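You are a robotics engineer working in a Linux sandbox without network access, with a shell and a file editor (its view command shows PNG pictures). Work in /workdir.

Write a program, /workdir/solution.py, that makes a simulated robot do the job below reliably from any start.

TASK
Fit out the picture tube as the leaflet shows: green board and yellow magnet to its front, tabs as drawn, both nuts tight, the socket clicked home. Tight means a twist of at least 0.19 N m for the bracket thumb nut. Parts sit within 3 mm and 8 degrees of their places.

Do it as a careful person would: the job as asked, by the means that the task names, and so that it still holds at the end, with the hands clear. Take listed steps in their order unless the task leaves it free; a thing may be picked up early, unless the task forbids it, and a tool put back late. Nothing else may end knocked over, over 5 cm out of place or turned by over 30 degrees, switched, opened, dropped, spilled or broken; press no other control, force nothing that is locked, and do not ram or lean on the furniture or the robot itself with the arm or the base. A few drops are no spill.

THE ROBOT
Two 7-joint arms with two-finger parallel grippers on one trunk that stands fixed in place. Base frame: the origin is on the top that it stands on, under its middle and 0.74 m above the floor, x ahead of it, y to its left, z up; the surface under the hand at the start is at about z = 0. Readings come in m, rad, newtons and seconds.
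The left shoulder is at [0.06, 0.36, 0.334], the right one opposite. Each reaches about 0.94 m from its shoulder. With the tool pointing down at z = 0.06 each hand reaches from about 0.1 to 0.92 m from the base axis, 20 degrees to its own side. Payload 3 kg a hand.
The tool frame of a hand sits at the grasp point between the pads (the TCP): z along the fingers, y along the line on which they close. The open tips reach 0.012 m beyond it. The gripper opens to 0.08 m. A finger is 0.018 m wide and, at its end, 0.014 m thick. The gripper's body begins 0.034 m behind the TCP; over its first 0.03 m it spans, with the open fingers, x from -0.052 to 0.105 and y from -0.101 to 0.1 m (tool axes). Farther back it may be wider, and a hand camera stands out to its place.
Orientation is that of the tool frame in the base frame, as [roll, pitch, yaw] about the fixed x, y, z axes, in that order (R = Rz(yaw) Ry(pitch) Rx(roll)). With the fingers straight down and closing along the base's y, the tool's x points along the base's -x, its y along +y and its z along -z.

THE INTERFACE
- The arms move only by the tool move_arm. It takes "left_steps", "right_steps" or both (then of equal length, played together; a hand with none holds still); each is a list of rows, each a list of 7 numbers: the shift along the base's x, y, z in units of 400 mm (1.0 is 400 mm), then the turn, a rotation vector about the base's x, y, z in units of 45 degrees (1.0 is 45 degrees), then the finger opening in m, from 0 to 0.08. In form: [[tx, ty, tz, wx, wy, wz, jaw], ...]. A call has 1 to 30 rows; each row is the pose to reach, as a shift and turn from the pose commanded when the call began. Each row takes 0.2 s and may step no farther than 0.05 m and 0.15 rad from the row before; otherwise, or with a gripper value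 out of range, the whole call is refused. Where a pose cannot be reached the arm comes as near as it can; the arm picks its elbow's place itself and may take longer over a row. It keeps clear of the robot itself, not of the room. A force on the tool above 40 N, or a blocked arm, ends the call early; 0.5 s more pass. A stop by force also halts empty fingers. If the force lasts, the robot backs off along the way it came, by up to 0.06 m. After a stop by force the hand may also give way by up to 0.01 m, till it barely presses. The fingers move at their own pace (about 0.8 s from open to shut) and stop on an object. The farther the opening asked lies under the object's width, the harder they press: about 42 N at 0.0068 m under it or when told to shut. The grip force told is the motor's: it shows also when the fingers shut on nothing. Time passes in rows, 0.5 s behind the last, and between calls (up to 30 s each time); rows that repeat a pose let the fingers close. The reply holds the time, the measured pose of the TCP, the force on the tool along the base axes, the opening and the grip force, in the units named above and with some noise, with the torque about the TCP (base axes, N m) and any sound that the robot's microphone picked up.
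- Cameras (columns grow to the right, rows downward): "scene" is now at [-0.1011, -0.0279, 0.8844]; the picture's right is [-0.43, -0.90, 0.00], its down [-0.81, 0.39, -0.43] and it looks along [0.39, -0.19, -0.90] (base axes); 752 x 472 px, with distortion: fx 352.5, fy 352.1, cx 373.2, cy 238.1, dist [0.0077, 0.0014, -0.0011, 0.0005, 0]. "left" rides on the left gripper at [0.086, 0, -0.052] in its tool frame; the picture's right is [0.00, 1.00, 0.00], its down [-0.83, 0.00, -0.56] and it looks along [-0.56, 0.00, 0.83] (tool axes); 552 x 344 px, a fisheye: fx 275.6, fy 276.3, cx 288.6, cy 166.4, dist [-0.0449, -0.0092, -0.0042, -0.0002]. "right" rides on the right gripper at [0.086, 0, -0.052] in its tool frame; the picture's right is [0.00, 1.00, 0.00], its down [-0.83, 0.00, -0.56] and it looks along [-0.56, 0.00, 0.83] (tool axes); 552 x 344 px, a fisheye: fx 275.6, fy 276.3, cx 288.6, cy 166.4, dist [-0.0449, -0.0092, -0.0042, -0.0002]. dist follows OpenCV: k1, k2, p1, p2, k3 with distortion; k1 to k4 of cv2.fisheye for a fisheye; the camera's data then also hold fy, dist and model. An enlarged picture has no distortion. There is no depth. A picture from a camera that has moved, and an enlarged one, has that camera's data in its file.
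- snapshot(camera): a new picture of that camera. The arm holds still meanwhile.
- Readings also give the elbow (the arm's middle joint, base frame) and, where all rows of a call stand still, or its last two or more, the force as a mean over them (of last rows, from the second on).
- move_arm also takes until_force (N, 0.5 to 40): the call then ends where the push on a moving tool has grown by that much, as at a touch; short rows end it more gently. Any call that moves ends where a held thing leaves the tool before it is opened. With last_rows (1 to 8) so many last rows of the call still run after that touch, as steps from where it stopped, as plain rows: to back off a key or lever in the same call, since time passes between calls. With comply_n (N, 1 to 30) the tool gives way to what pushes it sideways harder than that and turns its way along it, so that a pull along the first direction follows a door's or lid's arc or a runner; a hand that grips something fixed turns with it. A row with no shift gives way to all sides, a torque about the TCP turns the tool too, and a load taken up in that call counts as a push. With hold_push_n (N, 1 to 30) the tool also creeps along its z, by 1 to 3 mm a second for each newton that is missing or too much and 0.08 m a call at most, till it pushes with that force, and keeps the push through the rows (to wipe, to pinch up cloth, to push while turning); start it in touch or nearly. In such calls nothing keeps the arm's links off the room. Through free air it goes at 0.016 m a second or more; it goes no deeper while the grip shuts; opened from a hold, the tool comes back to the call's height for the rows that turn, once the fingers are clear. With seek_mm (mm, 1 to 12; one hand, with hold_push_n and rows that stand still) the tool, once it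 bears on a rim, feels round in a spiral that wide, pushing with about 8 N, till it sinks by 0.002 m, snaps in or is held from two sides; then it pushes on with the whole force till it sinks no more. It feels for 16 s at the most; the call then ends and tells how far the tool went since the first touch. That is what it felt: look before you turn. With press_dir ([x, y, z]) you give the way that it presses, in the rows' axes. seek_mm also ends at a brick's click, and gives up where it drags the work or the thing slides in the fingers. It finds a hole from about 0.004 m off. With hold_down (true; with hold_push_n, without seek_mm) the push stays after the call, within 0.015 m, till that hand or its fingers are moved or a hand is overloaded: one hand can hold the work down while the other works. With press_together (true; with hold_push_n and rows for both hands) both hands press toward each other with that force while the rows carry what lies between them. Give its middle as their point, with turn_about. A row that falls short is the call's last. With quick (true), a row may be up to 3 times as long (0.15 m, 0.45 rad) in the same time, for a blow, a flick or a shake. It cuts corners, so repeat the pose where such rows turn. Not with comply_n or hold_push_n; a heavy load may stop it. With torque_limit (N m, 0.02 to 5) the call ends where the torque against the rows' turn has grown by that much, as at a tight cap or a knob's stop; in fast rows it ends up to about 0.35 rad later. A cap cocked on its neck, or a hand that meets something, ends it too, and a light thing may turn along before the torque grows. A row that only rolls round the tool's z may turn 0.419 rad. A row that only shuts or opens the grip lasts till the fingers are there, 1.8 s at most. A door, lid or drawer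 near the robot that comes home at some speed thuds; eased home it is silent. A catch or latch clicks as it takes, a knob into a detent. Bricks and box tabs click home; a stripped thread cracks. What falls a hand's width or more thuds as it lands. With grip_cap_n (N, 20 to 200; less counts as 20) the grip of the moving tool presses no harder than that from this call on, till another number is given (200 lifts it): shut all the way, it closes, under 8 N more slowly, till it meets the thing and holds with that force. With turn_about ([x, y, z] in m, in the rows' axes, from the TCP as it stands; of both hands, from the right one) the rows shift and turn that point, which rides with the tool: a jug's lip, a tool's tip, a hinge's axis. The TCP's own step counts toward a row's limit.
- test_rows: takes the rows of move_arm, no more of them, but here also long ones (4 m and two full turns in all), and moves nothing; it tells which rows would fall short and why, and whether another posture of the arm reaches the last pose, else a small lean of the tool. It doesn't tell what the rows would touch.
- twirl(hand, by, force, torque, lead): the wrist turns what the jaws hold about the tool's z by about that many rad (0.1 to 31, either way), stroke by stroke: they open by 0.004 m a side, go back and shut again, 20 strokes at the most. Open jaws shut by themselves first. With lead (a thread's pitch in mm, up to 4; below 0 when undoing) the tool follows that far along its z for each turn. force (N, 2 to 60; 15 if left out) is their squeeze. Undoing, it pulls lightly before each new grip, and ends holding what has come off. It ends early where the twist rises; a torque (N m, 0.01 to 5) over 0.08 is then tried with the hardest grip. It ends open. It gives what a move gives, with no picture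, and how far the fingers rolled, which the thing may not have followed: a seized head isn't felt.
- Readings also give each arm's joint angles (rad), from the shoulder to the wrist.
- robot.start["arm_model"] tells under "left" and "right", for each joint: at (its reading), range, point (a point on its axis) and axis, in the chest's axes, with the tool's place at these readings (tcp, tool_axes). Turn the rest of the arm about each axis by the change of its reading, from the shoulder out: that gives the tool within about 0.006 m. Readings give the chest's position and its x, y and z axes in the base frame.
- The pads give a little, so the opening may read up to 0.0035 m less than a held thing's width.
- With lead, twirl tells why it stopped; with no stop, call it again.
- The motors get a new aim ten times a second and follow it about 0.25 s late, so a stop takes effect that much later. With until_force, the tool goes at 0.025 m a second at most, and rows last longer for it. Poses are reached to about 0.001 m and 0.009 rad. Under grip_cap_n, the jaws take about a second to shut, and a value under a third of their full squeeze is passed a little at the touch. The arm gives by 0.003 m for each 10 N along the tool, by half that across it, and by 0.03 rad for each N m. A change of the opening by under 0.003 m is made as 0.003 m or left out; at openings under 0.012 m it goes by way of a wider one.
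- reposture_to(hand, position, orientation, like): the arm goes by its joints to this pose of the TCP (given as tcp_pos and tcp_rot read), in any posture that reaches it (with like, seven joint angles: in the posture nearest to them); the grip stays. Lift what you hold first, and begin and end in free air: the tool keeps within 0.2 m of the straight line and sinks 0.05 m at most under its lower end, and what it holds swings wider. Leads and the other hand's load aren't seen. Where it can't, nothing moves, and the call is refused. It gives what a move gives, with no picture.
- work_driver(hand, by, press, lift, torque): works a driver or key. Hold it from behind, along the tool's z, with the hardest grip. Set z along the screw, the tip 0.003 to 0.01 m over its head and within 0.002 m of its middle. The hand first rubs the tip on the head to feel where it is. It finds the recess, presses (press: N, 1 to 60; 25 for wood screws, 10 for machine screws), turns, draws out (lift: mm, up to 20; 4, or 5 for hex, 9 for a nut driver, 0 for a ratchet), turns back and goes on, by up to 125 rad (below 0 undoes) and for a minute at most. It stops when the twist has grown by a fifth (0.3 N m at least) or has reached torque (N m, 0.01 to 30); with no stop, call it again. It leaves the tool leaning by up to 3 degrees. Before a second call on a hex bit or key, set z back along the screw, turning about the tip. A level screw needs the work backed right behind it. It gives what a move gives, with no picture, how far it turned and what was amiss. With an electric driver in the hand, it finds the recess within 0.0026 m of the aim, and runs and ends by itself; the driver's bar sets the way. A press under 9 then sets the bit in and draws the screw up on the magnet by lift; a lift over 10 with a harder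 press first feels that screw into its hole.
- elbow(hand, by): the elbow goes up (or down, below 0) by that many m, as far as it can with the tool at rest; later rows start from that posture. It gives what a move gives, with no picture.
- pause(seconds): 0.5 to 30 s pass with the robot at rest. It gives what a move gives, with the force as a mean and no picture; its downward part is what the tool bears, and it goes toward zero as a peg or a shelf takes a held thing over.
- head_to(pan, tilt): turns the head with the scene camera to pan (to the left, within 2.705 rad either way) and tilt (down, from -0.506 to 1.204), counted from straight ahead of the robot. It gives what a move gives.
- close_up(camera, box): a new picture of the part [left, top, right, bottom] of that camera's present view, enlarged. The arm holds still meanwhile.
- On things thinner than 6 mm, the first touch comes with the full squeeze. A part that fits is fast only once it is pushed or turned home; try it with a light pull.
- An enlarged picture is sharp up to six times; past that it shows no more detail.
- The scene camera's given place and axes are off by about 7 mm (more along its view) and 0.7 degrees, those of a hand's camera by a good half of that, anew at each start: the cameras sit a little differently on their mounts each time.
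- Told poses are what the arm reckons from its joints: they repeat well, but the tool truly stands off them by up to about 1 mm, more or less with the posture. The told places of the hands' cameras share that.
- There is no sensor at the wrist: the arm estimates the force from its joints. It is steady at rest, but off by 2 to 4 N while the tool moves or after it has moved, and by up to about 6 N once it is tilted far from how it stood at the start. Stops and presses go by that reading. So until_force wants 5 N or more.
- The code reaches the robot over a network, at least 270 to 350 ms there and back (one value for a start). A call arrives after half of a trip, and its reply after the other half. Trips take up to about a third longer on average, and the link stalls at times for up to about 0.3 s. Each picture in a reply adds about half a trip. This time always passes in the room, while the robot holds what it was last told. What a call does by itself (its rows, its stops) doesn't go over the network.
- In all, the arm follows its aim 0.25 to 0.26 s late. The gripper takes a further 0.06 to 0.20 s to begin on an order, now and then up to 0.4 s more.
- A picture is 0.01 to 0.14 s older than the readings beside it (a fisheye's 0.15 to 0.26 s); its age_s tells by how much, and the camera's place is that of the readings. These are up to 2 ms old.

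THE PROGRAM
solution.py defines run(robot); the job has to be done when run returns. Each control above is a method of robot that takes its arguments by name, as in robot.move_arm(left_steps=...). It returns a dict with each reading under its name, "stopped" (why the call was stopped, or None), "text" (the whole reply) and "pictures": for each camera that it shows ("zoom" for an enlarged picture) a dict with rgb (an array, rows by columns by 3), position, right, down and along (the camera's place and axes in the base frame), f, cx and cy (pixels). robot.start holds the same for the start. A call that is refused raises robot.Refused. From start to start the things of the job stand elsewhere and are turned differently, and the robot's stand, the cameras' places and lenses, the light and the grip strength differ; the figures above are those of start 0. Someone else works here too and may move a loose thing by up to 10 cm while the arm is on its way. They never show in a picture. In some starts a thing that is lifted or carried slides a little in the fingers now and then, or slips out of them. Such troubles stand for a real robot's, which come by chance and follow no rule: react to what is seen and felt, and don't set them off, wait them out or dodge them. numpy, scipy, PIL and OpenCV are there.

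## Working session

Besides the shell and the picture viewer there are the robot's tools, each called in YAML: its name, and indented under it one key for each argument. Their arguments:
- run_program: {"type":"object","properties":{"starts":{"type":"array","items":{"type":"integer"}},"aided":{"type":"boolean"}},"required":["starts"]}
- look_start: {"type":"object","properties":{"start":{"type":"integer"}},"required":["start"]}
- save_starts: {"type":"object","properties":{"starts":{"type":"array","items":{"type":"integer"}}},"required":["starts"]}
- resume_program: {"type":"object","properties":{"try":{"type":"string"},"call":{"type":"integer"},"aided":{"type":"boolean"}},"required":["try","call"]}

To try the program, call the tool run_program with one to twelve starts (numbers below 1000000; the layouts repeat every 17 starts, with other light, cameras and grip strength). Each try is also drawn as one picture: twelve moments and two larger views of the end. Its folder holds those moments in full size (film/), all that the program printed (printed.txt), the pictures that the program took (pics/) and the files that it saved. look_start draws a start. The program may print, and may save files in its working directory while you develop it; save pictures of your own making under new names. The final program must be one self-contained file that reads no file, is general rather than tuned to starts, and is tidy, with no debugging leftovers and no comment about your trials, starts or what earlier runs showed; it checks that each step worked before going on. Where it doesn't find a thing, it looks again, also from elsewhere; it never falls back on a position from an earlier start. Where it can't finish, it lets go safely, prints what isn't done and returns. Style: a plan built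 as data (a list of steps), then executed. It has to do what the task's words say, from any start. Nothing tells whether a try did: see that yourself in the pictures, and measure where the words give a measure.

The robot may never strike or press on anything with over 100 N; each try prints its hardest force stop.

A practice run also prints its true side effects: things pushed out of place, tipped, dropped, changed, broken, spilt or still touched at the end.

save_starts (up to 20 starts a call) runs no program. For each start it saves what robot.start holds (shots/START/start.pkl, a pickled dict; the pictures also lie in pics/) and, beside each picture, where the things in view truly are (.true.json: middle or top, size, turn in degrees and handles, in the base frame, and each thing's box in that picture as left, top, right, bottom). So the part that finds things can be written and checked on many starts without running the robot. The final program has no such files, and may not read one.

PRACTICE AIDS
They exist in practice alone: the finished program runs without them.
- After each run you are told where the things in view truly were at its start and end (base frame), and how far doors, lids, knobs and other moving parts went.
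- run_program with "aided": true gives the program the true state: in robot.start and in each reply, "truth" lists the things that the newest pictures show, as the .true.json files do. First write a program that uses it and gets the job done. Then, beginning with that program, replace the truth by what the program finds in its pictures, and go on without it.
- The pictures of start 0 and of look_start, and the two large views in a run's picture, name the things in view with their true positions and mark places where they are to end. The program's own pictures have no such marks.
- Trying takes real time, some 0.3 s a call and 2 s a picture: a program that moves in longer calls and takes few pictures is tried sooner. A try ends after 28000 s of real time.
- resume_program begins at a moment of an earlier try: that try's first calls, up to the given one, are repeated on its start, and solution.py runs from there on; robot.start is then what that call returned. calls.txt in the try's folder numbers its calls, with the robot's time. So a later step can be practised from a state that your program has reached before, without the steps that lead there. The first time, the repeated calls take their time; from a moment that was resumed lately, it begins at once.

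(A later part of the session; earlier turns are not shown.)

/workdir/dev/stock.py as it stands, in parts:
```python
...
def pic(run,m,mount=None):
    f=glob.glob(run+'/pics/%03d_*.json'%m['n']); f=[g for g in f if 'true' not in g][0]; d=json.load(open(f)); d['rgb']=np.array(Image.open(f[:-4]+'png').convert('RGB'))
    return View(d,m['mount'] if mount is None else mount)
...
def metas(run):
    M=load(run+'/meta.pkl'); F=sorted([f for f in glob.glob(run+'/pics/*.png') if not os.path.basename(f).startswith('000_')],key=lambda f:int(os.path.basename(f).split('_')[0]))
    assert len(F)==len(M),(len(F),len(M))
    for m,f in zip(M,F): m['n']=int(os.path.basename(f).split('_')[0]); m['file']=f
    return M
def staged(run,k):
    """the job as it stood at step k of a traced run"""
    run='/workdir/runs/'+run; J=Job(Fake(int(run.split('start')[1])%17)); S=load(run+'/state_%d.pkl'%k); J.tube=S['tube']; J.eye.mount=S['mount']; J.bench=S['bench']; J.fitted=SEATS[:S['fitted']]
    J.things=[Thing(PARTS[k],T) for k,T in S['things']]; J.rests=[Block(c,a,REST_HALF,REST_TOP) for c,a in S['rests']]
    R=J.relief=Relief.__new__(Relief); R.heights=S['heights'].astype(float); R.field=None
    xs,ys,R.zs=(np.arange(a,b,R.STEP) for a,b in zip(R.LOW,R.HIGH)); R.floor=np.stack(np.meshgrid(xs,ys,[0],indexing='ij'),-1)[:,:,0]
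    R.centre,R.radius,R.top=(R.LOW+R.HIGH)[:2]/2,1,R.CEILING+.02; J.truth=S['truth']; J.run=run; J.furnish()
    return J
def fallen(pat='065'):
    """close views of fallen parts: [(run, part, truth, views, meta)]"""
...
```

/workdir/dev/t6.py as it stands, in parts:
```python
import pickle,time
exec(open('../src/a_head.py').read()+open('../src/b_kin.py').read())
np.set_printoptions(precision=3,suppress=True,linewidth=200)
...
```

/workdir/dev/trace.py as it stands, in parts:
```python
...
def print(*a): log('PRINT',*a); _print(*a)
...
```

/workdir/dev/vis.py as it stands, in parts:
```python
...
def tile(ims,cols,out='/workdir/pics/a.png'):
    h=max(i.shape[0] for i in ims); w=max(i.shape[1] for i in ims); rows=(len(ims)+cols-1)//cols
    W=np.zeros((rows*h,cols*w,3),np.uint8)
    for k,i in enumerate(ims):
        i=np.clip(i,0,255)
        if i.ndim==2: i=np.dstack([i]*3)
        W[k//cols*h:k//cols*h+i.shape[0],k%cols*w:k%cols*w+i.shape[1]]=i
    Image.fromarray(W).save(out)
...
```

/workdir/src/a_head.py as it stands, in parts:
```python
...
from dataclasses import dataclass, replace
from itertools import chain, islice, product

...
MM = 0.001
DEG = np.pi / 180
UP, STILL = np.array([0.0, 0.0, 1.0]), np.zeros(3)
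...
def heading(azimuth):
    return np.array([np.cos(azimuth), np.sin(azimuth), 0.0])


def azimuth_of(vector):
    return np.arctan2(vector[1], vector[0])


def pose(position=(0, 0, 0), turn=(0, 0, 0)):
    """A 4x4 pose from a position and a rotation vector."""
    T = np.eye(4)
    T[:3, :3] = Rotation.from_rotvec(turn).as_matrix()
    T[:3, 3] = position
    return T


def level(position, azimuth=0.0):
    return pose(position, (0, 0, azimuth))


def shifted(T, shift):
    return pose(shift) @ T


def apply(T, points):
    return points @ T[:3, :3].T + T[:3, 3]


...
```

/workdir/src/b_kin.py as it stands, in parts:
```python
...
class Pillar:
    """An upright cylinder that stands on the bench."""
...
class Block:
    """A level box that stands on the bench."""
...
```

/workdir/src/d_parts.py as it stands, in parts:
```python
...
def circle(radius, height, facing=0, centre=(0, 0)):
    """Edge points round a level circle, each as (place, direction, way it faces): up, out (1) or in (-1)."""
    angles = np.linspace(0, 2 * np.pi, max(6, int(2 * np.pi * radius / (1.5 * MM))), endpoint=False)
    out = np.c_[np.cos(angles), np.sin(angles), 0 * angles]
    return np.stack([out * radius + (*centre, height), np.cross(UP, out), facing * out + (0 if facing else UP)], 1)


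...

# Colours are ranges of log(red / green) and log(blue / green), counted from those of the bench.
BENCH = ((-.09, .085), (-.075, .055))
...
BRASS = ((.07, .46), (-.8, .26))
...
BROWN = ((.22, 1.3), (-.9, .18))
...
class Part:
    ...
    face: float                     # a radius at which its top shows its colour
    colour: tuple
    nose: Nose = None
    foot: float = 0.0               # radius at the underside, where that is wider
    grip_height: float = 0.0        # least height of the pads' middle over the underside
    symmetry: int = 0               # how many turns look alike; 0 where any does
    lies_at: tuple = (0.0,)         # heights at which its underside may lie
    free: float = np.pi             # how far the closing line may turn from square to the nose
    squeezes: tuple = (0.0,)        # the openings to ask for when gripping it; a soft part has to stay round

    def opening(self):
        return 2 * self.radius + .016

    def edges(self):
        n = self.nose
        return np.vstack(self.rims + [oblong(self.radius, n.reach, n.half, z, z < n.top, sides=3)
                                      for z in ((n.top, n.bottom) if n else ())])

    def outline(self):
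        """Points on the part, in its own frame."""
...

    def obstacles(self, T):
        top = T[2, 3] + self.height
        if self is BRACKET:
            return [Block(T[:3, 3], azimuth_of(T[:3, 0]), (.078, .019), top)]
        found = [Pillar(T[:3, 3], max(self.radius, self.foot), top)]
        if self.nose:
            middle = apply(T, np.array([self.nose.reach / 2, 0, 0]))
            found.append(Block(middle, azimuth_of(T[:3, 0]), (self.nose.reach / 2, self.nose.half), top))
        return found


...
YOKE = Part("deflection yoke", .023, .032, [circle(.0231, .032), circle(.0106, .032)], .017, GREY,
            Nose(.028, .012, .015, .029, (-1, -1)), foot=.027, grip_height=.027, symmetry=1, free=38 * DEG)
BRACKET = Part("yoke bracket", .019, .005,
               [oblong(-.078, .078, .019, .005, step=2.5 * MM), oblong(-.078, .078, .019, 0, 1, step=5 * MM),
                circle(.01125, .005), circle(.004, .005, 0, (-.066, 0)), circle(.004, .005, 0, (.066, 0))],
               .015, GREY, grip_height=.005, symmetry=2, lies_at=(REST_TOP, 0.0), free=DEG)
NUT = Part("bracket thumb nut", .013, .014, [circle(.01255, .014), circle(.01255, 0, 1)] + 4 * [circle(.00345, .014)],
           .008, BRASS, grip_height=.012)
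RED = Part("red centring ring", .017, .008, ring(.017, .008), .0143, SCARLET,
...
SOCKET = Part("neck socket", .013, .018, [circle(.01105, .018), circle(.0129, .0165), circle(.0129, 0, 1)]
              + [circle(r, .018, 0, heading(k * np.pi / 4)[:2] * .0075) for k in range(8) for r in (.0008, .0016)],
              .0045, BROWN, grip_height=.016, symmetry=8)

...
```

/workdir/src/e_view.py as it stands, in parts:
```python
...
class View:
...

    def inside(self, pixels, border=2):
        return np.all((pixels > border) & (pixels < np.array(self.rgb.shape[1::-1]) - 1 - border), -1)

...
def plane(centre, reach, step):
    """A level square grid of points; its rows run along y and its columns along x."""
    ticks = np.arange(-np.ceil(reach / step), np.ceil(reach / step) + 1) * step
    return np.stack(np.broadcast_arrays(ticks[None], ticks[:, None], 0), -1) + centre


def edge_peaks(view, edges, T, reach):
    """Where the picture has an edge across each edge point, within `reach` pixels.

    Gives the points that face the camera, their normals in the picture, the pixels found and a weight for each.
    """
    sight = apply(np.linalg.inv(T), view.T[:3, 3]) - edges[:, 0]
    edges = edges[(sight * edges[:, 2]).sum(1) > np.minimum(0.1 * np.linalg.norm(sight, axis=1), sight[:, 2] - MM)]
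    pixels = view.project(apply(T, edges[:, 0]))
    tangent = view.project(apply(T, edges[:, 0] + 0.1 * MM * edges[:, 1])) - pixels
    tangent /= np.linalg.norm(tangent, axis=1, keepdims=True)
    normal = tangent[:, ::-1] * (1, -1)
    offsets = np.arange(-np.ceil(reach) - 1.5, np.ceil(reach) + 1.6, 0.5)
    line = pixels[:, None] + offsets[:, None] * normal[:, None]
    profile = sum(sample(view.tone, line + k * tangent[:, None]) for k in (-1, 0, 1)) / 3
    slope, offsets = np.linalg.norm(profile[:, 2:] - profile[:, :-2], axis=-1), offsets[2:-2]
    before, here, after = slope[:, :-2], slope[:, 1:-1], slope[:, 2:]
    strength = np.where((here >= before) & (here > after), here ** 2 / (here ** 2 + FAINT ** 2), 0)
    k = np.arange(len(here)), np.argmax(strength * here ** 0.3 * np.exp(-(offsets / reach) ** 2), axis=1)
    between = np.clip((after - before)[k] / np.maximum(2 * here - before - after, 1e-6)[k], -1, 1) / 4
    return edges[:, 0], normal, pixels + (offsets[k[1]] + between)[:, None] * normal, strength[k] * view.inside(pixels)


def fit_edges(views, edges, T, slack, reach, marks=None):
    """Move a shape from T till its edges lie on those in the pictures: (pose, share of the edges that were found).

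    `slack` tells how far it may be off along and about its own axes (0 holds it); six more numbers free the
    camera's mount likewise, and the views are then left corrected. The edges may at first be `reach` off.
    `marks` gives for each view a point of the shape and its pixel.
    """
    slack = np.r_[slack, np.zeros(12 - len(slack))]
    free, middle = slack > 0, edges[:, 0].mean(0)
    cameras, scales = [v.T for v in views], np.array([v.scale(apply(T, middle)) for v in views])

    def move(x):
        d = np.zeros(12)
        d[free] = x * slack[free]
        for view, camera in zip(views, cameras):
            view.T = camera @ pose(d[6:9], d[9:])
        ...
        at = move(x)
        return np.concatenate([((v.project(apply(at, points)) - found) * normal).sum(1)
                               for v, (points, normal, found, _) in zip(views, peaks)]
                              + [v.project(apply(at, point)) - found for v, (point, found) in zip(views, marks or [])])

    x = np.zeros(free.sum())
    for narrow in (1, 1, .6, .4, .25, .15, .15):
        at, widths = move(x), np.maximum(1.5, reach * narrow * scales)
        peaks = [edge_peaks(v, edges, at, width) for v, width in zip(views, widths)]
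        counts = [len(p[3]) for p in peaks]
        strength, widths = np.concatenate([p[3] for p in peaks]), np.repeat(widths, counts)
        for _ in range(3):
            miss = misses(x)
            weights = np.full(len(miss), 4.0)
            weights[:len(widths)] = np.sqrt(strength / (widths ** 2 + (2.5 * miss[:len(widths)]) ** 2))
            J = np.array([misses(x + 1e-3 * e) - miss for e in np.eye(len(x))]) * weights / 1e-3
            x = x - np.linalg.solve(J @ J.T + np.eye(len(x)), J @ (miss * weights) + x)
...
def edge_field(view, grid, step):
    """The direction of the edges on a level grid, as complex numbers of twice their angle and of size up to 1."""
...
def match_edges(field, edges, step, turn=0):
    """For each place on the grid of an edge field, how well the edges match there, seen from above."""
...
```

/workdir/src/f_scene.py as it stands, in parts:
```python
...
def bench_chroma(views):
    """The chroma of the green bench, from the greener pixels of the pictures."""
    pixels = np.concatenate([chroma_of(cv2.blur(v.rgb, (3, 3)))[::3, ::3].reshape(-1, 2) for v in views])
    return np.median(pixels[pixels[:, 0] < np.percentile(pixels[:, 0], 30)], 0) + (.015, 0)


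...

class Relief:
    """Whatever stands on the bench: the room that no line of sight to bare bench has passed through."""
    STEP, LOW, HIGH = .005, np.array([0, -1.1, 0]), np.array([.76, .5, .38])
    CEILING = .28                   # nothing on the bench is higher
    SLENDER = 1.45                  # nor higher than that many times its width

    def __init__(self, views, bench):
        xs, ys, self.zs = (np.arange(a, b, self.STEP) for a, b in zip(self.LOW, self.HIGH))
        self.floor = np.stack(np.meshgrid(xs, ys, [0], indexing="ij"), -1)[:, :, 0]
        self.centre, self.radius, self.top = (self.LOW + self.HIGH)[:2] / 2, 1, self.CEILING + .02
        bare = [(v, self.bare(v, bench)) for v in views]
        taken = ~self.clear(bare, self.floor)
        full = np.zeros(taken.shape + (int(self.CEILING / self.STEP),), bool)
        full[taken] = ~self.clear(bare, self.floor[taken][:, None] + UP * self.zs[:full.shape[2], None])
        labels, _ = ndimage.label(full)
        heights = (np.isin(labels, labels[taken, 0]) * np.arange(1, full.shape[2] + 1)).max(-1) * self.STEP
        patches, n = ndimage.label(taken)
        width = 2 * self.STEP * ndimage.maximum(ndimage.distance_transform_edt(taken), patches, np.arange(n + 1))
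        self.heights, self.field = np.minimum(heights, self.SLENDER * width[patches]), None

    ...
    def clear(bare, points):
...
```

```bash
cd /workdir; cat dev/stock.py dev/mkres.py dev/x3.py dev/trace.py dev/log.py dev/vis.py; cat /tmp/simA.txt
```

```text
exec(open('/workdir/dev/vis.py').read())
def rundir(n,pat='03[12]'): return glob.glob('/workdir/runs/%s_start%d'%(pat,n))[0]
def stocked(n):
    run=rundir(n); J=Job(Fake(n%17)); S=load(sorted(glob.glob(run+'/stock*.pkl'))[-1]); J.tube=S['tube']; J.eye.mount=S['mount']
    J.things=[Thing(PARTS[k],T) for k,T in S['things']]; J.rests=[Block(c,a,REST_HALF,REST_TOP) for c,a in S['rests']]
    R=J.relief=Relief.__new__(Relief); R.heights=S['heights']; R.field=None
    xs,ys,R.zs=(np.arange(a,b,R.STEP) for a,b in zip(R.LOW,R.HIGH)); R.floor=np.stack(np.meshgrid(xs,ys,[0],indexing='ij'),-1)[:,:,0]
    R.centre,R.radius,R.top=(R.LOW+R.HIGH)[:2]/2,1,R.CEILING+.02
    J.truth=S['truth']; J.run=run
    return J
def pic(run,m,mount=None):
    f=glob.glob(run+'/pics/%03d_*.json'%m['n']); f=[g for g in f if 'true' not in g][0]; d=json.load(open(f)); d['rgb']=np.array(Image.open(f[:-4]+'png').convert('RGB'))
    return View(d,m['mount'] if mount is None else mount)
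def mapim(J,k=4):
    R=J.relief; im=cv2.applyColorMap(np.uint8(np.clip(R.heights/0.29*255,0,255)),cv2.COLORMAP_TURBO)[...,::-1]*(R.heights[...,None]>0)
    J.furnish()
    for o in J.arm.space.room[2:]+J.arm.space.body[:3]+J.arm.space.body[4:]: im[o.distance(R.floor-UP)<0]=200
    return cv2.resize(im[::-1,::-1][:,40:-20].copy(),None,fx=k,fy=k,interpolation=cv2.INTER_NEAREST)
def why(J,tools,jaw):
    S=J.arm.space; hand=hand_points(jaw); full=S.room; out=[]; S.furnish([WALL]); base=S.hand_gaps(np.array(tools),hand)[0].min()
    for o in full:
        S.furnish([WALL,o]); g=S.hand_gaps(np.array(tools),hand)[0].min()
        if g<0.008 and g<base-1e-6: out.append('%s@%s %.1f'%(type(o).__name__,np.round(o.centre,2),g*1000))
    S.furnish(full); own=S.hand_gaps(np.array(tools),hand)[1].min()
    arm=[]
    for T in tools:
        q=J.arm.kin.postures(T)
        if not len(q): arm.append('unreach'); continue
        r,o=S.arm_gaps(q); m=J.arm.kin.margin(q); sc=np.min([(r-.006)*7,(o-SELF_GAP)*11,m],0); k=sc.argmax(); arm.append('r%.0f o%.0f m%.2f'%(r[k]*1000,o[k]*1000,m[k]))
    return 'own %.0f | %s | %s'%(own*1000,'; '.join(out),'; '.join(arm))
def soft(J,tools,jaw):
    S=J.arm.space; r,o,_=S.hand_gaps(np.array(tools),hand_points(jaw)); sc=min((r.min()-.0015)*25,(o.min()-SELF_GAP)*11)
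    if sc<-.25: return sc
    for T in tools:
        q=J.arm.kin.postures(T)
        if not len(q): return -1
        r,o=S.arm_gaps(q); sc=min(sc,np.min([(r-.006)*7,(o-SELF_GAP)*11,J.arm.kin.margin(q)],0).max())
    return sc
def upto(n,name,near):
    J=stocked(n); th=min([t for t in J.things if name in t.part.name],key=lambda t:np.linalg.norm(t.T[:2,3]-near))
    k=[s.part for s in SEATS].index(th.part)+(th.part is NUT); J.fitted=SEATS[:k]; J.things=[t for t in J.things if t.part not in [s.part for s in J.fitted]]; J.furnish(without=th)
    return J,th
def metas(run):
    M=load(run+'/meta.pkl'); F=sorted([f for f in glob.glob(run+'/pics/*.png') if not os.path.basename(f).startswith('000_')],key=lambda f:int(os.path.basename(f).split('_')[0]))
    assert len(F)==len(M),(len(F),len(M))
    for m,f in zip(M,F): m['n']=int(os.path.basename(f).split('_')[0]); m['file']=f
    return M
def staged(run,k):
    """the job as it stood at step k of a traced run"""
    run='/workdir/runs/'+run; J=Job(Fake(int(run.split('start')[1])%17)); S=load(run+'/state_%d.pkl'%k); J.tube=S['tube']; J.eye.mount=S['mount']; J.bench=S['bench']; J.fitted=SEATS[:S['fitted']]
    J.things=[Thing(PARTS[k],T) for k,T in S['things']]; J.rests=[Block(c,a,REST_HALF,REST_TOP) for c,a in S['rests']]
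    R=J.relief=Relief.__new__(Relief); R.heights=S['heights'].astype(float); R.field=None
    xs,ys,R.zs=(np.arange(a,b,R.STEP) for a,b in zip(R.LOW,R.HIGH)); R.floor=np.stack(np.meshgrid(xs,ys,[0],indexing='ij'),-1)[:,:,0]
    R.centre,R.radius,R.top=(R.LOW+R.HIGH)[:2]/2,1,R.CEILING+.02; J.truth=S['truth']; J.run=run; J.furnish()
    return J
def fallen(pat='065'):
    """close views of fallen parts: [(run, part, truth, views, meta)]"""
    out=[]
    for run in sorted(glob.glob('/workdir/runs/%s_*'%pat)):
        G={}
        for m in metas(run):
            if 'part' in m: G.setdefault((m['part'],tuple(m['t']['centre'])),[]).append(m)
        for (name,_),ms in G.items(): out.append((run,PARTS[name],ms[0]['t'],[pic(run,m) for m in ms],ms[0]))
    return out
# mkres.py run step [last step] -> dev/res.py
import sys,pickle,base64,zlib,os,glob
run,k=sys.argv[1],int(sys.argv[2]); last=int(sys.argv[3]) if len(sys.argv)>3 else 99
f='/workdir/runs/%s/state_%d.pkl'%(run,k)
if os.path.exists(f): S=pickle.load(open(f,'rb'))
else:
    S=pickle.load(open('/workdir/runs/%s/stock1.pkl'%run,'rb')); M=pickle.load(open('/workdir/runs/%s/meta.pkl'%run,'rb')); n=k-4 if k<9 else 5 if k<11 else k-6
    m=[m for m in M if m['fitted']==n][0]; S.update(tube=m['tube'],bench=m['bench'],fitted=n,jaw=.04,call='?')
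    done=['rubber cushion ring','deflection yoke','yoke bracket','bracket thumb nut','bracket thumb nut','red centring ring','blue centring ring','focus magnet','ion trap'][:n]
    S['things']=[t for t in S['things'] if t[0] not in done]
S.pop('truth',None); print('call',S['call'])
open('/workdir/dev/res.py','w').write('''
import base64,zlib
_S=pickle.loads(zlib.decompress(base64.b64decode(%r)))
_P={p.name:p for p in (CUSHION,YOKE,BRACKET,NUT,RED,BLUE,MAGNET,TRAP,SOCKET)}
_new2=Job.__init__
def _res(J,robot):
    st=robot.start=dict(robot.start); st['arm_model']=_AM; st['pictures']={'right':robot.snapshot(camera='right')['pictures']['right']}; robot.n=0
    _new2(J,robot); S=_S; J.tube=S['tube']; J.eye.mount=S['mount']; J.bench=S['bench']; J.fitted=SEATS[:S['fitted']]; J.arm.jaw=S['jaw']; J.rounds=1
    J.things=[Thing(_P[k],T) for k,T in S['things']]; J.rests=[Block(c,a,REST_HALF,REST_TOP) for c,a in S['rests']]
    R=J.relief=Relief.__new__(Relief); R.heights=S['heights'].astype(float); R.field=None
    xs,ys,R.zs=(np.arange(a,b,R.STEP) for a,b in zip(R.LOW,R.HIGH)); R.floor=np.stack(np.meshgrid(xs,ys,[0],indexing='ij'),-1)[:,:,0]
    R.centre,R.radius,R.top=(R.LOW+R.HIGH)[:2]/2,1,R.CEILING+.02
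Job.__init__=_res
_AM=%r
_att=attempt
def attempt(job,name,*a):
    k=[i for i,s in enumerate(PLAN) if s[0]==name and tuple(s[1:])==a]
    return True if k and not %d<=k[0]<=%d else _att(job,name,*a)
'''%(base64.b64encode(zlib.compress(pickle.dumps(S))).decode(),pickle.load(open('/workdir/shots/1/start.pkl','rb'))['arm_model'],k,last))

# ---------------------------------------------------------------- drop experiment
def _seen(job,name,near):
    o=job.robot.snapshot(camera='right'); META.append(dict(n=job.robot.n,who='skip'))
    c=[t for t in o.get('truth') or [] if t['name']==name]; c.sort(key=lambda t:np.linalg.norm(np.subtract(t['centre'][:2],near[:2])))
    return c[0] if c else None
def drop_all(job):
    arm=job.arm; rng=np.random.default_rng(int(job.robot.start['pictures']['right']['rgb'].sum())); job.landed=[]
    pickle.dump(dict(things=[(t.part.name,t.T) for t in job.things],rests=[(r.centre,np.arctan2(r.sin,r.cos)) for r in job.rests],heights=job.relief.heights.astype(np.float16),tube=job.tube,mount=job.eye.mount,bench=job.bench,fitted=0,jaw=job.arm.jaw,call=job.robot.n,truth=job.robot.truth),open('state_4.pkl','wb'))
    for thing in sorted(job.things,key=lambda t:-t.T[1,3]):
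        part=thing.part; keep=job.things
        try:
            job.furnish(without=thing)
            grips=[Grip(s*DEG,l*DEG,-.066*(part is BRACKET),thing.T[2,3]) for s in range(0,360,20) for l in (35,20)]
            takes=[Choice(job.grips.take(part,thing.T,g),g,thing.T,thing.T) for g in grips if g.suits(part)]
            take=max(takes,key=lambda t:t.score)
            if take.score<.04: log('SKIP',part.name); continue
            job.pick(thing,take); job.furnish()
            spot=job.free_spots()[0]; forced=part is not BRACKET and rng.random()<.5; h=rng.uniform(.03,.06) if forced else rng.uniform(.07,.19)
            lean=(take.grip.lean-rng.uniform(45,70)*DEG) if forced else take.grip.lean
            v=heading(rng.uniform(0,6.28))*rng.uniform(0,.04)
            opts=[tool_pose(spot+UP*(h+.03)-2*v,a*DEG,lean) for a in range(0,360,30)]
            T=max(opts,key=lambda T:job.grips.score([T,shifted(T,4*v)],.06))
            arm.reach([T,shifted(T,4*v)])
            w=arm.jaw; arm.play([(v*k,STILL,w if k<2 else part.opening()) for k in range(1,5)]); job.held=arm.load=None
            job.robot.pause(seconds=2)
            t=None
            for _ in job.viewpoints(spot,.3):
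                t=_seen(job,part.name,spot); break
            log('DROP',part.name,'forced' if forced else 'natural','h %.3f v %.2f'%(h,np.linalg.norm(v)*5),'spot',spot,t and (t['centre'],t['yaw'],t['tilt'],t.get('foot_top_z')))
            if t:
                job.things.append(Thing(replace(part,height=.05 if part is YOKE else .03,radius=.085 if part is BRACKET else .035),level((*t['centre'][:2],0)))); job.landed.append((part,t))
        except (Failed,job.robot.Refused) as e:
            log('TROUBLE',part.name,e); job.things=job.things or keep
            if job.held: job.release()
            arm.nudge(UP*.05)
    log('DROPPED call',job.robot.n)
def close_views(job):
    job.look_round(); job.furnish(); out=[]
    for part,t in job.landed:
        if t['tilt']<3: continue
        c=np.array(t['centre']); 
        for _ in islice(job.viewpoints(c,.19),3):
            job.eye.zoom(c[None],.1 if part is BRACKET else .045); META[-1].update(part=part.name,t=t)
_Job_fit=PLAN
PLAN=PLAN[:4]+[('drop',drop_all),('views',close_views)]

# ---------------------------------------------------------------- development trace
import sys, traceback, functools
META=[]; JOB=[]
def _tr(name,near=None):
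    L=JOB[0].robot; c=[t for k,t in L.truth.items() if t['name']==name]
    if near is not None: c.sort(key=lambda t:np.linalg.norm(np.subtract(t['centre'],near)))
    return c[0] if c else None
def _fmt(T): return '(%.1f %.1f %.1f) az %.1f tilt %.1f'%(*(T[:3,3]*1000),azimuth_of(T[:3,0])/DEG,np.arccos(min(1,T[2,2]))/DEG)
def _short(a):
    if isinstance(a,Part): return a.name
    if isinstance(a,list): return '[%d]'%len(a)
    if isinstance(a,Seat): return a.part.name+str(a.post or '')
    if isinstance(a,Thing): return a.part.name+_fmt(a.T)
    if isinstance(a,Choice) and a.grip: return 'score %.3f side %.0f lean %.0f slide %.3f'%(a.score,a.grip.side/DEG,a.grip.lean/DEG,a.grip.slide)
    if isinstance(a,np.ndarray): return _fmt(a) if a.shape==(4,4) else str(a)
    return str(a)[:60]
def _wrap(name):
    f=getattr(Job,name)
    def g(s,*a,**k):
        log(name,*map(_short,a)); t=time.process_time()
        r=f(s,*a,**k)
        if name in('gauge_tube','calibrate','locate_tube'):
            tr=_tr('picture tube'); log('  -> tube',_fmt(s.tube),'truth',tr and (tr['centre'],tr['yaw']))
        if name=='gauge_hold':
            T=s.arm.T@np.linalg.inv(s.tool); tr=_tr(s.held.name,T[:3,3]); log('  -> held',_fmt(T),'truth',tr and (tr['centre'],tr['yaw'],tr['tilt']))
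        if name=='sight':
            tr=_tr(a[0].name,a[1][0][:3,3]); log('  -> seen',r is not None and _fmt(r),'truth',tr and (tr['centre'],tr['yaw'],tr['tilt']))
        if name=='take_stock':
            for th in s.things:
                tr=_tr(th.part.name,th.T[:3,3]); log('  ->',_short(th),'truth',tr and (tr['centre'],tr['yaw']))
            pickle.dump(dict(things=[(t.part.name,t.T) for t in s.things],rests=[(r.centre,np.arctan2(r.sin,r.cos)) for r in s.rests],heights=s.relief.heights,tube=s.tube,mount=s.eye.mount,truth=s.robot.truth),open('stock%d.pkl'%s.rounds,'wb'))
        if name in('take_stock','fetch','locate_tube'): log('  cpu %.0f s'%(time.process_time()-t))
        return r
    setattr(Job,name,g)
for _n in [n for n,f in vars(Job).items() if callable(f) and n not in('__init__','viewpoints','furnish','underside','check_hold','holds','take_nut') and not isinstance(f,staticmethod)]: _wrap(_n)
PLAN=[(n,getattr(Job,f.__name__),*a) for n,f,*a in PLAN]
_fit=fit_edges
def fit_edges(*a,**k):
    r=_fit(*a,**k); who=sys._getframe(1).f_code.co_name
    if who not in('sightings','find_tube'): log('     fit',who,'share %.2f'%r[1],_fmt(r[0]))
    return r
_sight=sightings
def sightings(view,bench,part,centre,reach,keep=4):
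    r=_sight(view,bench,part,centre,reach,keep)
    if reach<.1: log('     sightings',part.name,['%.2f %s'%(s,_fmt(T)) for s,T in r[:2]])
    return r
for _n in('whole','cut'):
    def _mk(f):
        def g(s,*a):
            v=f(s,*a); J=JOB[0]; fr=sys._getframe(1)
            while fr.f_code.co_name in('zoom','g','<listcomp>'): fr=fr.f_back
            META.append(dict(n=J.robot.n+1,who=fr.f_code.co_name,T=J.arm.T,tool=J.tool,held=J.held and J.held.name,tube=J.tube,mount=s.mount,bench=J.bench,width=J.arm.width,fitted=len(J.fitted),truth=dict(J.robot.truth)))
            return v
        return g
    setattr(Eye,_n,_mk(getattr(Eye,_n)))
_print=print
def print(*a): log('PRINT',*a); _print(*a)
_init=Job.__init__
def _new(s,robot): JOB.append(s); _init(s,robot)
Job.__init__=_new
_attempt=attempt
def attempt(job,name,*a):
    k=[i for i,s in enumerate(PLAN) if s[0]==name and tuple(s[1:])==a]
    if k and job.relief:
        pickle.dump(dict(things=[(t.part.name,t.T) for t in job.things or []],rests=[(r.centre,np.arctan2(r.sin,r.cos)) for r in job.rests],heights=job.relief.heights.astype(np.float16),tube=job.tube,mount=job.eye.mount,bench=job.bench,fitted=len(job.fitted),jaw=job.arm.jaw,call=job.robot.n,truth=job.robot.truth),open('state_%d.pkl'%k[0],'wb'))
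        log('STEP',k[0],name,'call',job.robot.n)
    return _attempt(job,name,*a)
_run=run
def run(robot):
    try: _run(Logged(robot))
    except Exception: _print(traceback.format_exc()[-900:]); log(traceback.format_exc())
    pickle.dump(META,open('meta.pkl','wb'))

# ---------------------------------------------------------------- development log
import pickle, time
np.set_printoptions(precision=4, suppress=True, linewidth=220)
import builtins
LOG=open('log.txt','w')
def log(*a,**k): builtins.print(*a,file=LOG,flush=True)
class Logged:
    def __init__(s, robot):
        s.r=robot; s.start=robot.start; s.Refused=robot.Refused; s.n=0; s.truth={}; s.tag=''; s.shots=[]; s.learn(robot.start)
    def learn(s,o):
        for t in o.get('truth') or []:
            k=t['name']
            if k=='bracket thumb nut':
                old=[q for q in s.truth if q.startswith(k)]
                near=[q for q in old if np.linalg.norm(np.subtract(s.truth[q]['centre'],t['centre']))<0.02]
                k=near[0] if near else k+str(len(old))
            s.truth[k]=t
    def __getattr__(s,name):
        f=getattr(s.r,name)
        def call(**kw):
            t=time.time()
            try: o=f(**kw)
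            except s.Refused as e:
                log('   REFUSED',name,str(e)[:200],np.round(kw.get('like',[]),2).tolist()); raise
            s.n+=1; s.learn(o)
            extra=[l for l in o['text'].split('\n') if not l.startswith(('left','right_','chest','head','time','right joints allow')) and 'of its own' not in l]
            if name in('snapshot','close_up'): log('   #%d %s %s'%(s.n,name,s.tag),flush=True)
            elif 'right_tcp_pos' in o:
                log('   #%d %s t=%.0f (%.1f) p=%s w=%.4f g=%.0f F=%s Tz=%s'%(s.n,name[:6],o['time_s'],time.time()-t,o['right_tcp_pos'],o['right_width'],o['right_gripper_force'],o['right_contact_force'],o['right_ft_torque'][2]),*(['q=%s'%np.round(o['right_joint angles'],2).tolist()] if name=='reposture_to' else []),(o['stopped'] or '')[:110],*[e[:110] for e in extra if e!=o['stopped'] and 'stops so far' not in e],flush=True)
            return o
        return call
exec(open('/workdir/dev/common.py').read())
from PIL import Image
RUNS=sorted(glob.glob('/workdir/runs/029_start*')+glob.glob('/workdir/runs/030_start*'),key=lambda r:int(r.split('start')[1]))
RUNS=[r for r in RUNS if os.path.exists(r+'/truth.pkl')]
def tile(ims,cols,out='/workdir/pics/a.png'):
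    h=max(i.shape[0] for i in ims); w=max(i.shape[1] for i in ims); rows=(len(ims)+cols-1)//cols
    W=np.zeros((rows*h,cols*w,3),np.uint8)
    for k,i in enumerate(ims):
        i=np.clip(i,0,255)
        if i.ndim==2: i=np.dstack([i]*3)
        W[k//cols*h:k//cols*h+i.shape[0],k%cols*w:k%cols*w+i.shape[1]]=i
    Image.fromarray(W).save(out)
def rectify(v,T,half,n=540,grid=0.005,gamma=1):
    g=plane(np.zeros(3),half,2*half/n)[:n,:n]; im=sample(v.rgb,v.project(apply(T,g)))[::-1].copy()
    im=255*(im/255)**gamma
    if grid:
        o=im.copy(); c=np.ceil(n/2)
        for k in range(-int(half/grid),int(half/grid)+1):
            i=int(round(k*grid*n/2/half+c)); col=(255,255,0) if k==0 else (0,255,255)
            cv2.line(o,(i,0),(i,n),col,1); cv2.line(o,(0,n-1-i),(n,n-1-i),col,1)
        im=0.8*im+0.2*o
    return im
def overlay(v,edges,T,size=420,crop=1.25,text='',gamma=0.8):
    p=apply(T,edges[:,0]); u=v.project(p); s=v.T[:3,3]-p; ok=(s*(edges[:,2]@T[:3,:3].T)).sum(1)>0.1*np.linalg.norm(s,axis=1)
    c=(u.min(0)+u.max(0))/2; h=(u.max(0)-u.min(0)).max()/2*crop; k=size/2/h
    im=cv2.warpAffine(v.rgb,np.array([[k,0,size/2-k*c[0]],[0,k,size/2-k*c[1]]]),(size,size),flags=cv2.INTER_CUBIC)
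    im=(255*(np.clip(im,0,255)/255)**gamma).astype(np.uint8)
    for q in ((u[ok]-c)*k+size/2): cv2.circle(im,tuple(np.rint(q*16).astype(int)),12,(0,255,255),-1,cv2.LINE_AA,4)
    cv2.putText(im,text,(3,14),0,0.45,(255,255,0),1)
    return im
0 n=12 L=6.8 bad=0 45s [] []
1 n=12 L=7.4 bad=0 85s ['nut L1.1 x0.16 z0.19', 'sock L1.4 x0.26 z0.39'] []
2 n=14 L=7.8 bad=0 88s ['brac L1.2 x0.14 z0.41'] ["the arm can't get there"]
3 n=12 L=7.6 bad=0 39s ['nut L1.2 x0.16 z0.27', 'ring L1.1 x0.07 z0.21'] []
4 n=11 L=5.5 bad=1 71s [] []
```

```bash
cd /workdir; cat dev/sim.py dev/common.py; python3 - <<'E'
exec(open('/workdir/dev/stock.py').read())
F=fallen()
for run,part,t,views,m in F: print(run[-14:],part.name,np.round(t['centre'],3),t['yaw'],t['tilt'],len(views), [round(np.degrees(np.arccos(-(np.array(t['centre'])-v.T[:3,3])[2]/np.linalg.norm(np.array(t['centre'])-v.T[:3,3])))) for v in views])
E
```

```text
# planner-only rehearsal: no vision, ideal arm
exec(open('/workdir/dev/stock.py').read())
class Ideal(Fake):
    def __init__(s,n):
        Fake.__init__(s,n); s.kin=Kinematics(s.start,'right'); s.q=np.array(s.start['right_joint angles']); s.w=.08; s.track=[]; s.J=None; s.bad=0
    def reply(s):
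        T=s.kin.tool(s.q)
        return {'right_tcp_pos':T[:3,3],'right_tcp_rot':Rotation.from_matrix(T[:3,:3]).as_euler('xyz'),'right_joint angles':s.q,'right_width':s.w,'right_gripper_force':20,'right_contact_force':[0,0,0],'stopped':None}
    def go(s,q):
        if s.J.held: s.track+=list(s.kin.frames(np.linspace(s.q,q,8))[:,7,:3,3])
        s.q=np.array(q)
    def reposture_to(s,like,**k): s.go(like); return s.reply()
    def move_arm(s,right_steps,**k):
        T0=s.kin.tool(s.q)
        for r in right_steps:
            r=np.array(r)
            if abs(r[:6]).max()<1e-9: continue
            T=pose(T0[:3,3]+r[:3]*.4,r[3:6]*np.pi/4)@pose(-T0[:3,3])@T0; Q=s.kin.postures(T)
            if not len(Q): s.bad+=1; continue
            d=joint_distance(Q,s.q); s.bad+=d.min()>.8; s.go(Q[d.argmin()])
        s.w=right_steps[-1][6] or 2*s.part.radius; return s.reply()
def ideal(J,n):
    R=Ideal(n); R.J=J; J.robot=J.arm.robot=R
    def look_at(th): R.part=th.part; return th.T
    J.look_at=look_at; J.holds=lambda:True; J.gauge_hold=J.gauge_tube=lambda:None; J.inspect=lambda s:None; J.click_home=lambda:None; J.take_stock=lambda:[]
    J.out=[]; rel=J.release
    def release():
        P=np.array(R.track); R.track=[]; L=np.linalg.norm(np.diff(P,axis=0),axis=1).sum()
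        J.out.append((J.held.name.split()[-1][:4],L,P[:,0].min(),P[:,2].max())); rel()
    J.release=release
    J.furnish(); R.q=J.arm.course([tool_pose((.22,-.94-(.0),SURVEY_HEIGHT),180*DEG,30*DEG)],hand_points(.08),np.array([-.9,.9,0,1.5,0,.5,0]))[0][1]; J.arm.note(R.reply())
    return R
def rehearse(J,R,tag):
    t=time.time(); tr=[]
    for seat in SEATS:
        for k in range(3):
            try:
                if k: J.back_off()
                J.fit(seat); break
            except Failed as e: tr.append(str(e))
        else: tr.append('GAVE UP'); break
    o=J.out; print(tag,'n=%d L=%.1f bad=%d %.0fs'%(len(o),sum(x[1] for x in o),R.bad,time.time()-t),['%s L%.1f x%.2f z%.2f'%x for x in o if x[1]>1 or x[2]<.05 or x[3]>.33],tr,flush=True)
if __name__=='__main__' and sys.argv[0].endswith('sim.py'):
    for n in map(int,sys.argv[1:]):
        J=stocked(n); R=ideal(J,n); rehearse(J,R,n)
import pickle,time,json,sys,os,glob
exec(''.join(open(f).read() for f in sorted(glob.glob('/workdir/src/[a-y]_*.py'))))
np.set_printoptions(precision=3,suppress=True,linewidth=200)
PARTS={p.name:p for p in (CUSHION,YOKE,BRACKET,NUT,RED,BLUE,MAGNET,TRAP,SOCKET)}
class Fake:
    class Refused(Exception): pass
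    asked=0
    def test_rows(s,**k): Fake.asked+=1; return dict(text='')
    def __init__(s,n): s.start=pickle.load(open(f'/workdir/shots/{n}/start.pkl','rb'))
def part_pose(t):
    p=PARTS[t['name']]; az=(t['yaw']-(0 if p is BRACKET else 90))*DEG
    c=np.array(t['centre'],float); c[2]=t['foot_top_z'][0] if 'foot_top_z' in t else p.lies_at[0]
    if p.nose: c-=heading(az)*(p.nose.reach-max(p.radius,p.foot))/2
    return level(c,az)
def truth(n):
    T={}
    for c in ['scene','right','left']:
        for t in json.load(open(f'/workdir/shots/{n}/pics/000_{c}.true.json'))['things']: T[(t['name'],tuple(t['centre']))]=t
    return list(T.values())
TY={0:-.4,1:-.25,2:-.45,3:-.4,4:-.25,5:-.35,6:-.4,7:-.35,8:-.35,9:-.35,10:-.4,11:-.35,12:-.35,13:-.45,14:-.35,15:-.45,16:-.35}
def fixed_room(things,ty):
    room=[Block((0.125,ty-0.323),0,(0.135,0.055),0.105),Block((0.15,ty-0.6),0,(0.1,0.2),0.11),Block((0.414,ty-0.565),0,(0.097,0.21),0.265)]
    for t in things:
        if t['name']=='picture tube leaflet': room.append(Block(t['centre'],(t['yaw']+90)*DEG,(0.097,0.21),0.265))
        if t['name']=='bracket rest': room.append(Block(t['centre'],t['yaw']*DEG,(0.022,0.045),0.014))
    return room
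def all_truth(n):
    """things of a layout"""
    return truth(n)
def load(f): return pickle.load(open(f,'rb'))
/065_start1001 yoke bracket [ 0.381 -0.432  0.013] 127.0 8 1 [1]
/065_start1001 bracket thumb nut [ 0.288 -0.565  0.007] 156.0 180 3 [2, 1, 2]
/065_start1003 yoke bracket [ 0.391 -0.083  0.007] -22.0 14 3 [1, 1, 1]
/065_start1003 neck socket [ 0.326 -0.581  0.013] 81.0 90 3 [1, 2, 1]
/065_start1013 rubber cushion ring [ 0.427 -0.211  0.004] -144.0 180 3 [1, 2, 1]
/065_start1014 neck socket [ 0.471 -0.472  0.009] -135.0 180 1 [1]
/065_start1014 yoke bracket [ 0.214 -0.501  0.015] -46.0 9 3 [0, 0, 1]
/065_start1015 yoke bracket [ 0.294 -0.224  0.011] 51.0 8 3 [1, 1, 1]
/065_start1015 bracket thumb nut [0.484 0.017 0.013] 20.0 90 1 [1]
ns/065_start35 blue centring ring [0.086 0.076 0.004] 35.0 180 1 [2]
ns/065_start35 neck socket [ 0.388 -0.354  0.009] -68.0 180 1 [1]
ns/065_start37 ion trap [ 0.3   -0.225  0.005] 0.0 180 3 [0, 0, 1]
ns/065_start37 blue centring ring [ 0.455 -0.328  0.004] -114.0 180 1 [1]
ns/065_start50 yoke bracket [ 0.26  -0.453  0.008] 6.0 164 3 [2, 2, 2]
```

```bash
cd /workdir; python3 - <<'E'
exec(open('/workdir/dev/stock.py').read())
F=fallen(); ims=[]
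for run,part,t,views,m in F:
    if part is BRACKET or t['tilt']==90 or part in (SOCKET,NUT):
        im=cv2.resize(views[0].rgb,(330,330)); im=(255*(np.clip(im,0,255)/255)**.8).astype(np.uint8); cv2.putText(im,run[-9:]+' %s'%t['tilt'],(3,14),0,.5,(255,255,0),1); ims.append(im)
tile(ims,4)
E
```

```text
(no output)
```

View /workdir/pics/a.png

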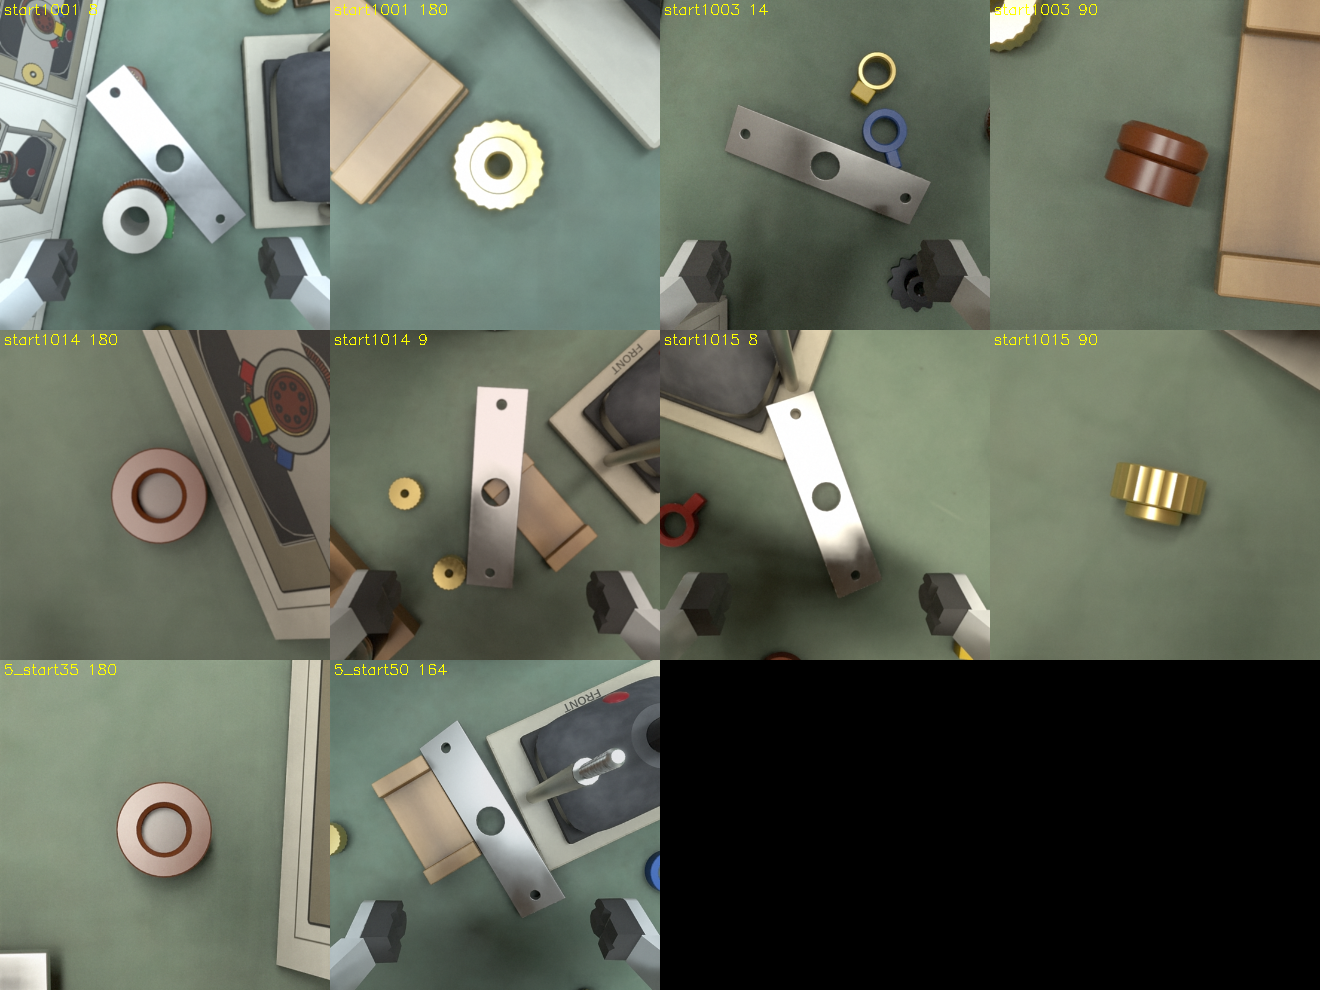

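```bash
cd /workdir; cp -r src /tmp/src_before_recover; python3 - <<'E'
import re
def sub(f,a,b,n=1):
    s=open(f).read(); assert s.count(a)>=1,(f,a); open(f,'w').write(s.replace(a,b,n))
P='src/d_parts.py'
sub(P,'''# Colours are ranges''','''def facing(edges, eye):
    """The edges of an upright shape that face the point `eye`."""
    sight = eye - edges[:, 0]
    return edges[(sight * edges[:, 2]).sum(1) > np.minimum(0.1 * np.linalg.norm(sight, axis=1), sight[:, 2] - MM)]


# Colours are ranges''')
sub(P,'''a soft part has to stay round

''','''a soft part has to stay round
    stack: tuple = ()               # where it has a top and an underside: bottom, top, bore and radius of its layers

''')
sub(P,'''    def obstacles(self, T):
        top = T[2, 3] + self.height
        if self is BRACKET:
            return [Block(T[:3, 3], azimuth_of(T[:3, 0]), (.078, .019), top)]
        found = [Pillar(T[:3, 3], max(self.radius, self.foot), top)]
''','''    def contours(self, eye):
        """The edges that show from the point `eye` of the part's frame, however it lies."""
        if self is BRACKET:
            return facing(self.edges(), eye)
        layers, edges = np.array(self.stack) * MM if self.stack else [(0, self.height, .0105, self.radius)], []
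        for bottom, top, bore, radius in layers:
            edges += [circle(r, z) for r in (bore, radius) for z in (bottom, top) if r]
            for side in (1, -1):
                out = heading(azimuth_of(eye) + side * np.arccos(radius / max(radius, np.hypot(*eye[:2]))))
                edges.append([(out * radius + UP * z, UP, out) for z in np.arange(bottom + MM, top, 1.5 * MM)])
        edges = np.vstack(edges)
        x, y, z = (edges[:, 0] + np.geomspace(MM, .06, 30)[:, None, None] * eye / np.linalg.norm(eye)).T
        hidden = [np.min([z - bottom, top - z, np.hypot(x, y) - bore, radius - np.hypot(x, y)], 0) > 0.1 * MM
                  for bottom, top, bore, radius in layers]
        return edges[~np.any(hidden, (0, 2))]

    def middle(self, T):
        return apply(T, UP * self.height / 2)

    def set_on(self, spot, T):
        """T, shifted till the part's middle is over a spot and its lowest point on it."""
        return shifted(T, spot - (*self.middle(T)[:2], apply(T, self.outline())[:, 2].min()))

    def attitudes(self):
        """The ways in which the part may be turned after a fall."""
        if self is BRACKET:
            return [level(STILL, turn * DEG) @ pose(STILL, (0, tilt * DEG, 0))
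                    for turn in range(0, 180, 2) for tilt in (-8, 0, 8)]
        return [level(STILL, turn) @ pose(STILL, (0, tilt, 0)) for tilt in np.arange(0, 181 if self.stack else 91, 15) * DEG
                for turn in np.linspace(0, 2 * np.pi, 1 + int(36 * np.sin(tilt)), endpoint=False)]

    def obstacles(self, T):
        top = apply(T, self.outline())[:, 2].max()
        if self is BRACKET:
            return [Block(T[:3, 3], azimuth_of(T[:3, 0]), (.078, .019), top)]
        found = [Pillar(self.middle(T), max(self.radius, self.foot), top)]
''')
sub(P,"symmetry=1, free=38 * DEG)","symmetry=1, free=38 * DEG,\n            stack=((0, 10, 20, 27), (10, 27, 10.6, 18), (27, 32, 10.6, 23.1)))")
sub(P,".008, BRASS, grip_height=.012)",".008, BRASS, grip_height=.012, stack=((0, 4, 3.45, 8), (4, 14, 3.45, 12.55)))")
sub(P,".0045, BROWN, grip_height=.016, symmetry=8)",".0045, BROWN, grip_height=.016, symmetry=8,\n              stack=((0, 9, 7.2, 13), (9, 16.5, 0, 13), (16.5, 18, 0, 11.1)))")
V='src/e_view.py'
sub(V,'''    Gives the points that face the camera, their normals in the picture, the pixels found and a weight for each.
    """
    sight = apply(np.linalg.inv(T), view.T[:3, 3]) - edges[:, 0]
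    edges = edges[(sight * edges[:, 2]).sum(1) > np.minimum(0.1 * np.linalg.norm(sight, axis=1), sight[:, 2] - MM)]
''','''    Gives the points, their normals in the picture, the pixels found and a weight for each.
    """
''')
sub(V,'''    def inside(self, pixels''','''    def eye(self, T):
        """The camera's place in the frame T."""
        return (self.T - T)[:3, 3] @ T[:3, :3]

    def inside(self, pixels''')
sub(V,"def fit_edges(views, edges, T, slack, reach, marks=None):","def fit_edges(views, edges, T, slack, reach, marks=None, showing=None):")
sub(V,'''    `marks` gives for each view a point of the shape and its pixel.
    """
''','''    `marks` gives for each view a point of the shape and its pixel; `showing` gives the edges that an eye sees.
    """
    showing = showing or partial(facing, edges)
''')
sub(V,"peaks = [edge_peaks(v, edges, at, width)","peaks = [edge_peaks(v, showing(v.eye(at)), at, width)")
sub('src/a_head.py',"from itertools","from functools import partial\nfrom itertools")
S='src/f_scene.py'
sub(S,'''class Relief:''','''def flattened(view, edges, T, centre):
    """Edges as they fall along the lines of sight on the level plane through `centre`, counted from there."""
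    rays = (apply(T, edges[:, 0] + step * edges[:, 1]) - view.T[:3, 3] for step in (0, 0.1 * MM))
    places, ahead = (view.T[:3, 3] - centre + ray * (centre[2] - view.T[2, 3]) / ray[:, 2:] for ray in rays)
    return np.stack([places, (ahead - places) / np.linalg.norm(ahead - places, axis=1, keepdims=True)], 1)


def fallen_poses(views, part, spot, reach):
    """How a part may lie within `reach` of a spot on the bench, by pictures from several sides: [(share, pose)]."""
    step, lifts = (1.6 if part is BRACKET else 0.9) * MM, np.arange(4) * .005
    centre, found = spot + UP * part.radius / 2, []
    grid = plane(centre, reach + np.linalg.norm(part.outline(), axis=1).max(), step)
    near = np.linalg.norm(grid - centre, axis=-1, keepdims=True) < reach
    fields = [np.dstack([edge_field(view, grid + UP * lift, step) for lift in lifts]) for view in views]
    for T in [part.set_on(spot, T) for T in part.attitudes()]:
        match = near * sum(match_edges(field, flattened(view, part.contours(view.eye(T)), T, centre), step)
                           for view, field in zip(views, fields))
        row, column, k = np.unravel_index(match.argmax(), match.shape)
        found.append((match.max() - 3 * lifts[k], shifted(T, grid[row, column] - centre + UP * lifts[k])))
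    slack = (.003, .003, .003, .15, .15, .05 * (part is BRACKET))
    return [fit_edges(views, part.edges(), T, slack, 2.5 * step, showing=part.contours)[::-1]
            for _, T in sorted(found, key=lambda f: -f[0])[:8]]


class Relief:''')
sub(S,'''        taken = ~self.clear(bare, self.floor)
''','''        self.taken = taken = ~self.clear(bare, self.floor)
''')
E
cat > dev/f1.py <<'E'
exec(open('/workdir/dev/stock.py').read())
ims=[]
for run in sorted(glob.glob('/workdir/runs/065_*')):
    M=metas(run); J=staged(run.split('/')[-1],4); old=J.relief.heights>0
    L=[m for m in M if m['who']=='look_round']; k=[i for i in range(1,len(L)) if L[i]['n']-L[i-1]['n']>25]
    if not k: print(run,'no second look'); continue
    L=L[k[-1]:]; V=[pic(run,m) for m in L]; tiles=[v for v in V if v.bend is None]
    R=Relief(V,bench_chroma(tiles)); pickle.dump(dict(taken=R.taken,old=old),open(run+'/taken.pkl','wb'))
    L0=[m for m in M if m['who']=='look_round'][:k[0]]; V0=[pic(run,m,J.eye.mount) for m in L0]; R0=Relief(V0,bench_chroma([v for v in V0 if v.bend is None]))
    pickle.dump(dict(taken=R.taken,first=R0.taken,old=old),open(run+'/taken.pkl','wb'))
    im=np.dstack([R.taken*255,R0.taken*160,old*255]).astype(np.uint8)
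    ims.append(cv2.resize(im[::-1,::-1][:,50:-50].copy(),None,fx=2,fy=2,interpolation=cv2.INTER_NEAREST)); print(run)
tile(ims,3)
E
OMP_NUM_THREADS=1 python3 dev/f1.py
```

```text
/workdir/runs/065_start1001
/workdir/runs/065_start1003
/workdir/runs/065_start1013
/workdir/runs/065_start1014
/workdir/runs/065_start1015
/workdir/runs/065_start1017
/workdir/runs/065_start35
/workdir/runs/065_start37
/workdir/runs/065_start43
/workdir/runs/065_start50
```

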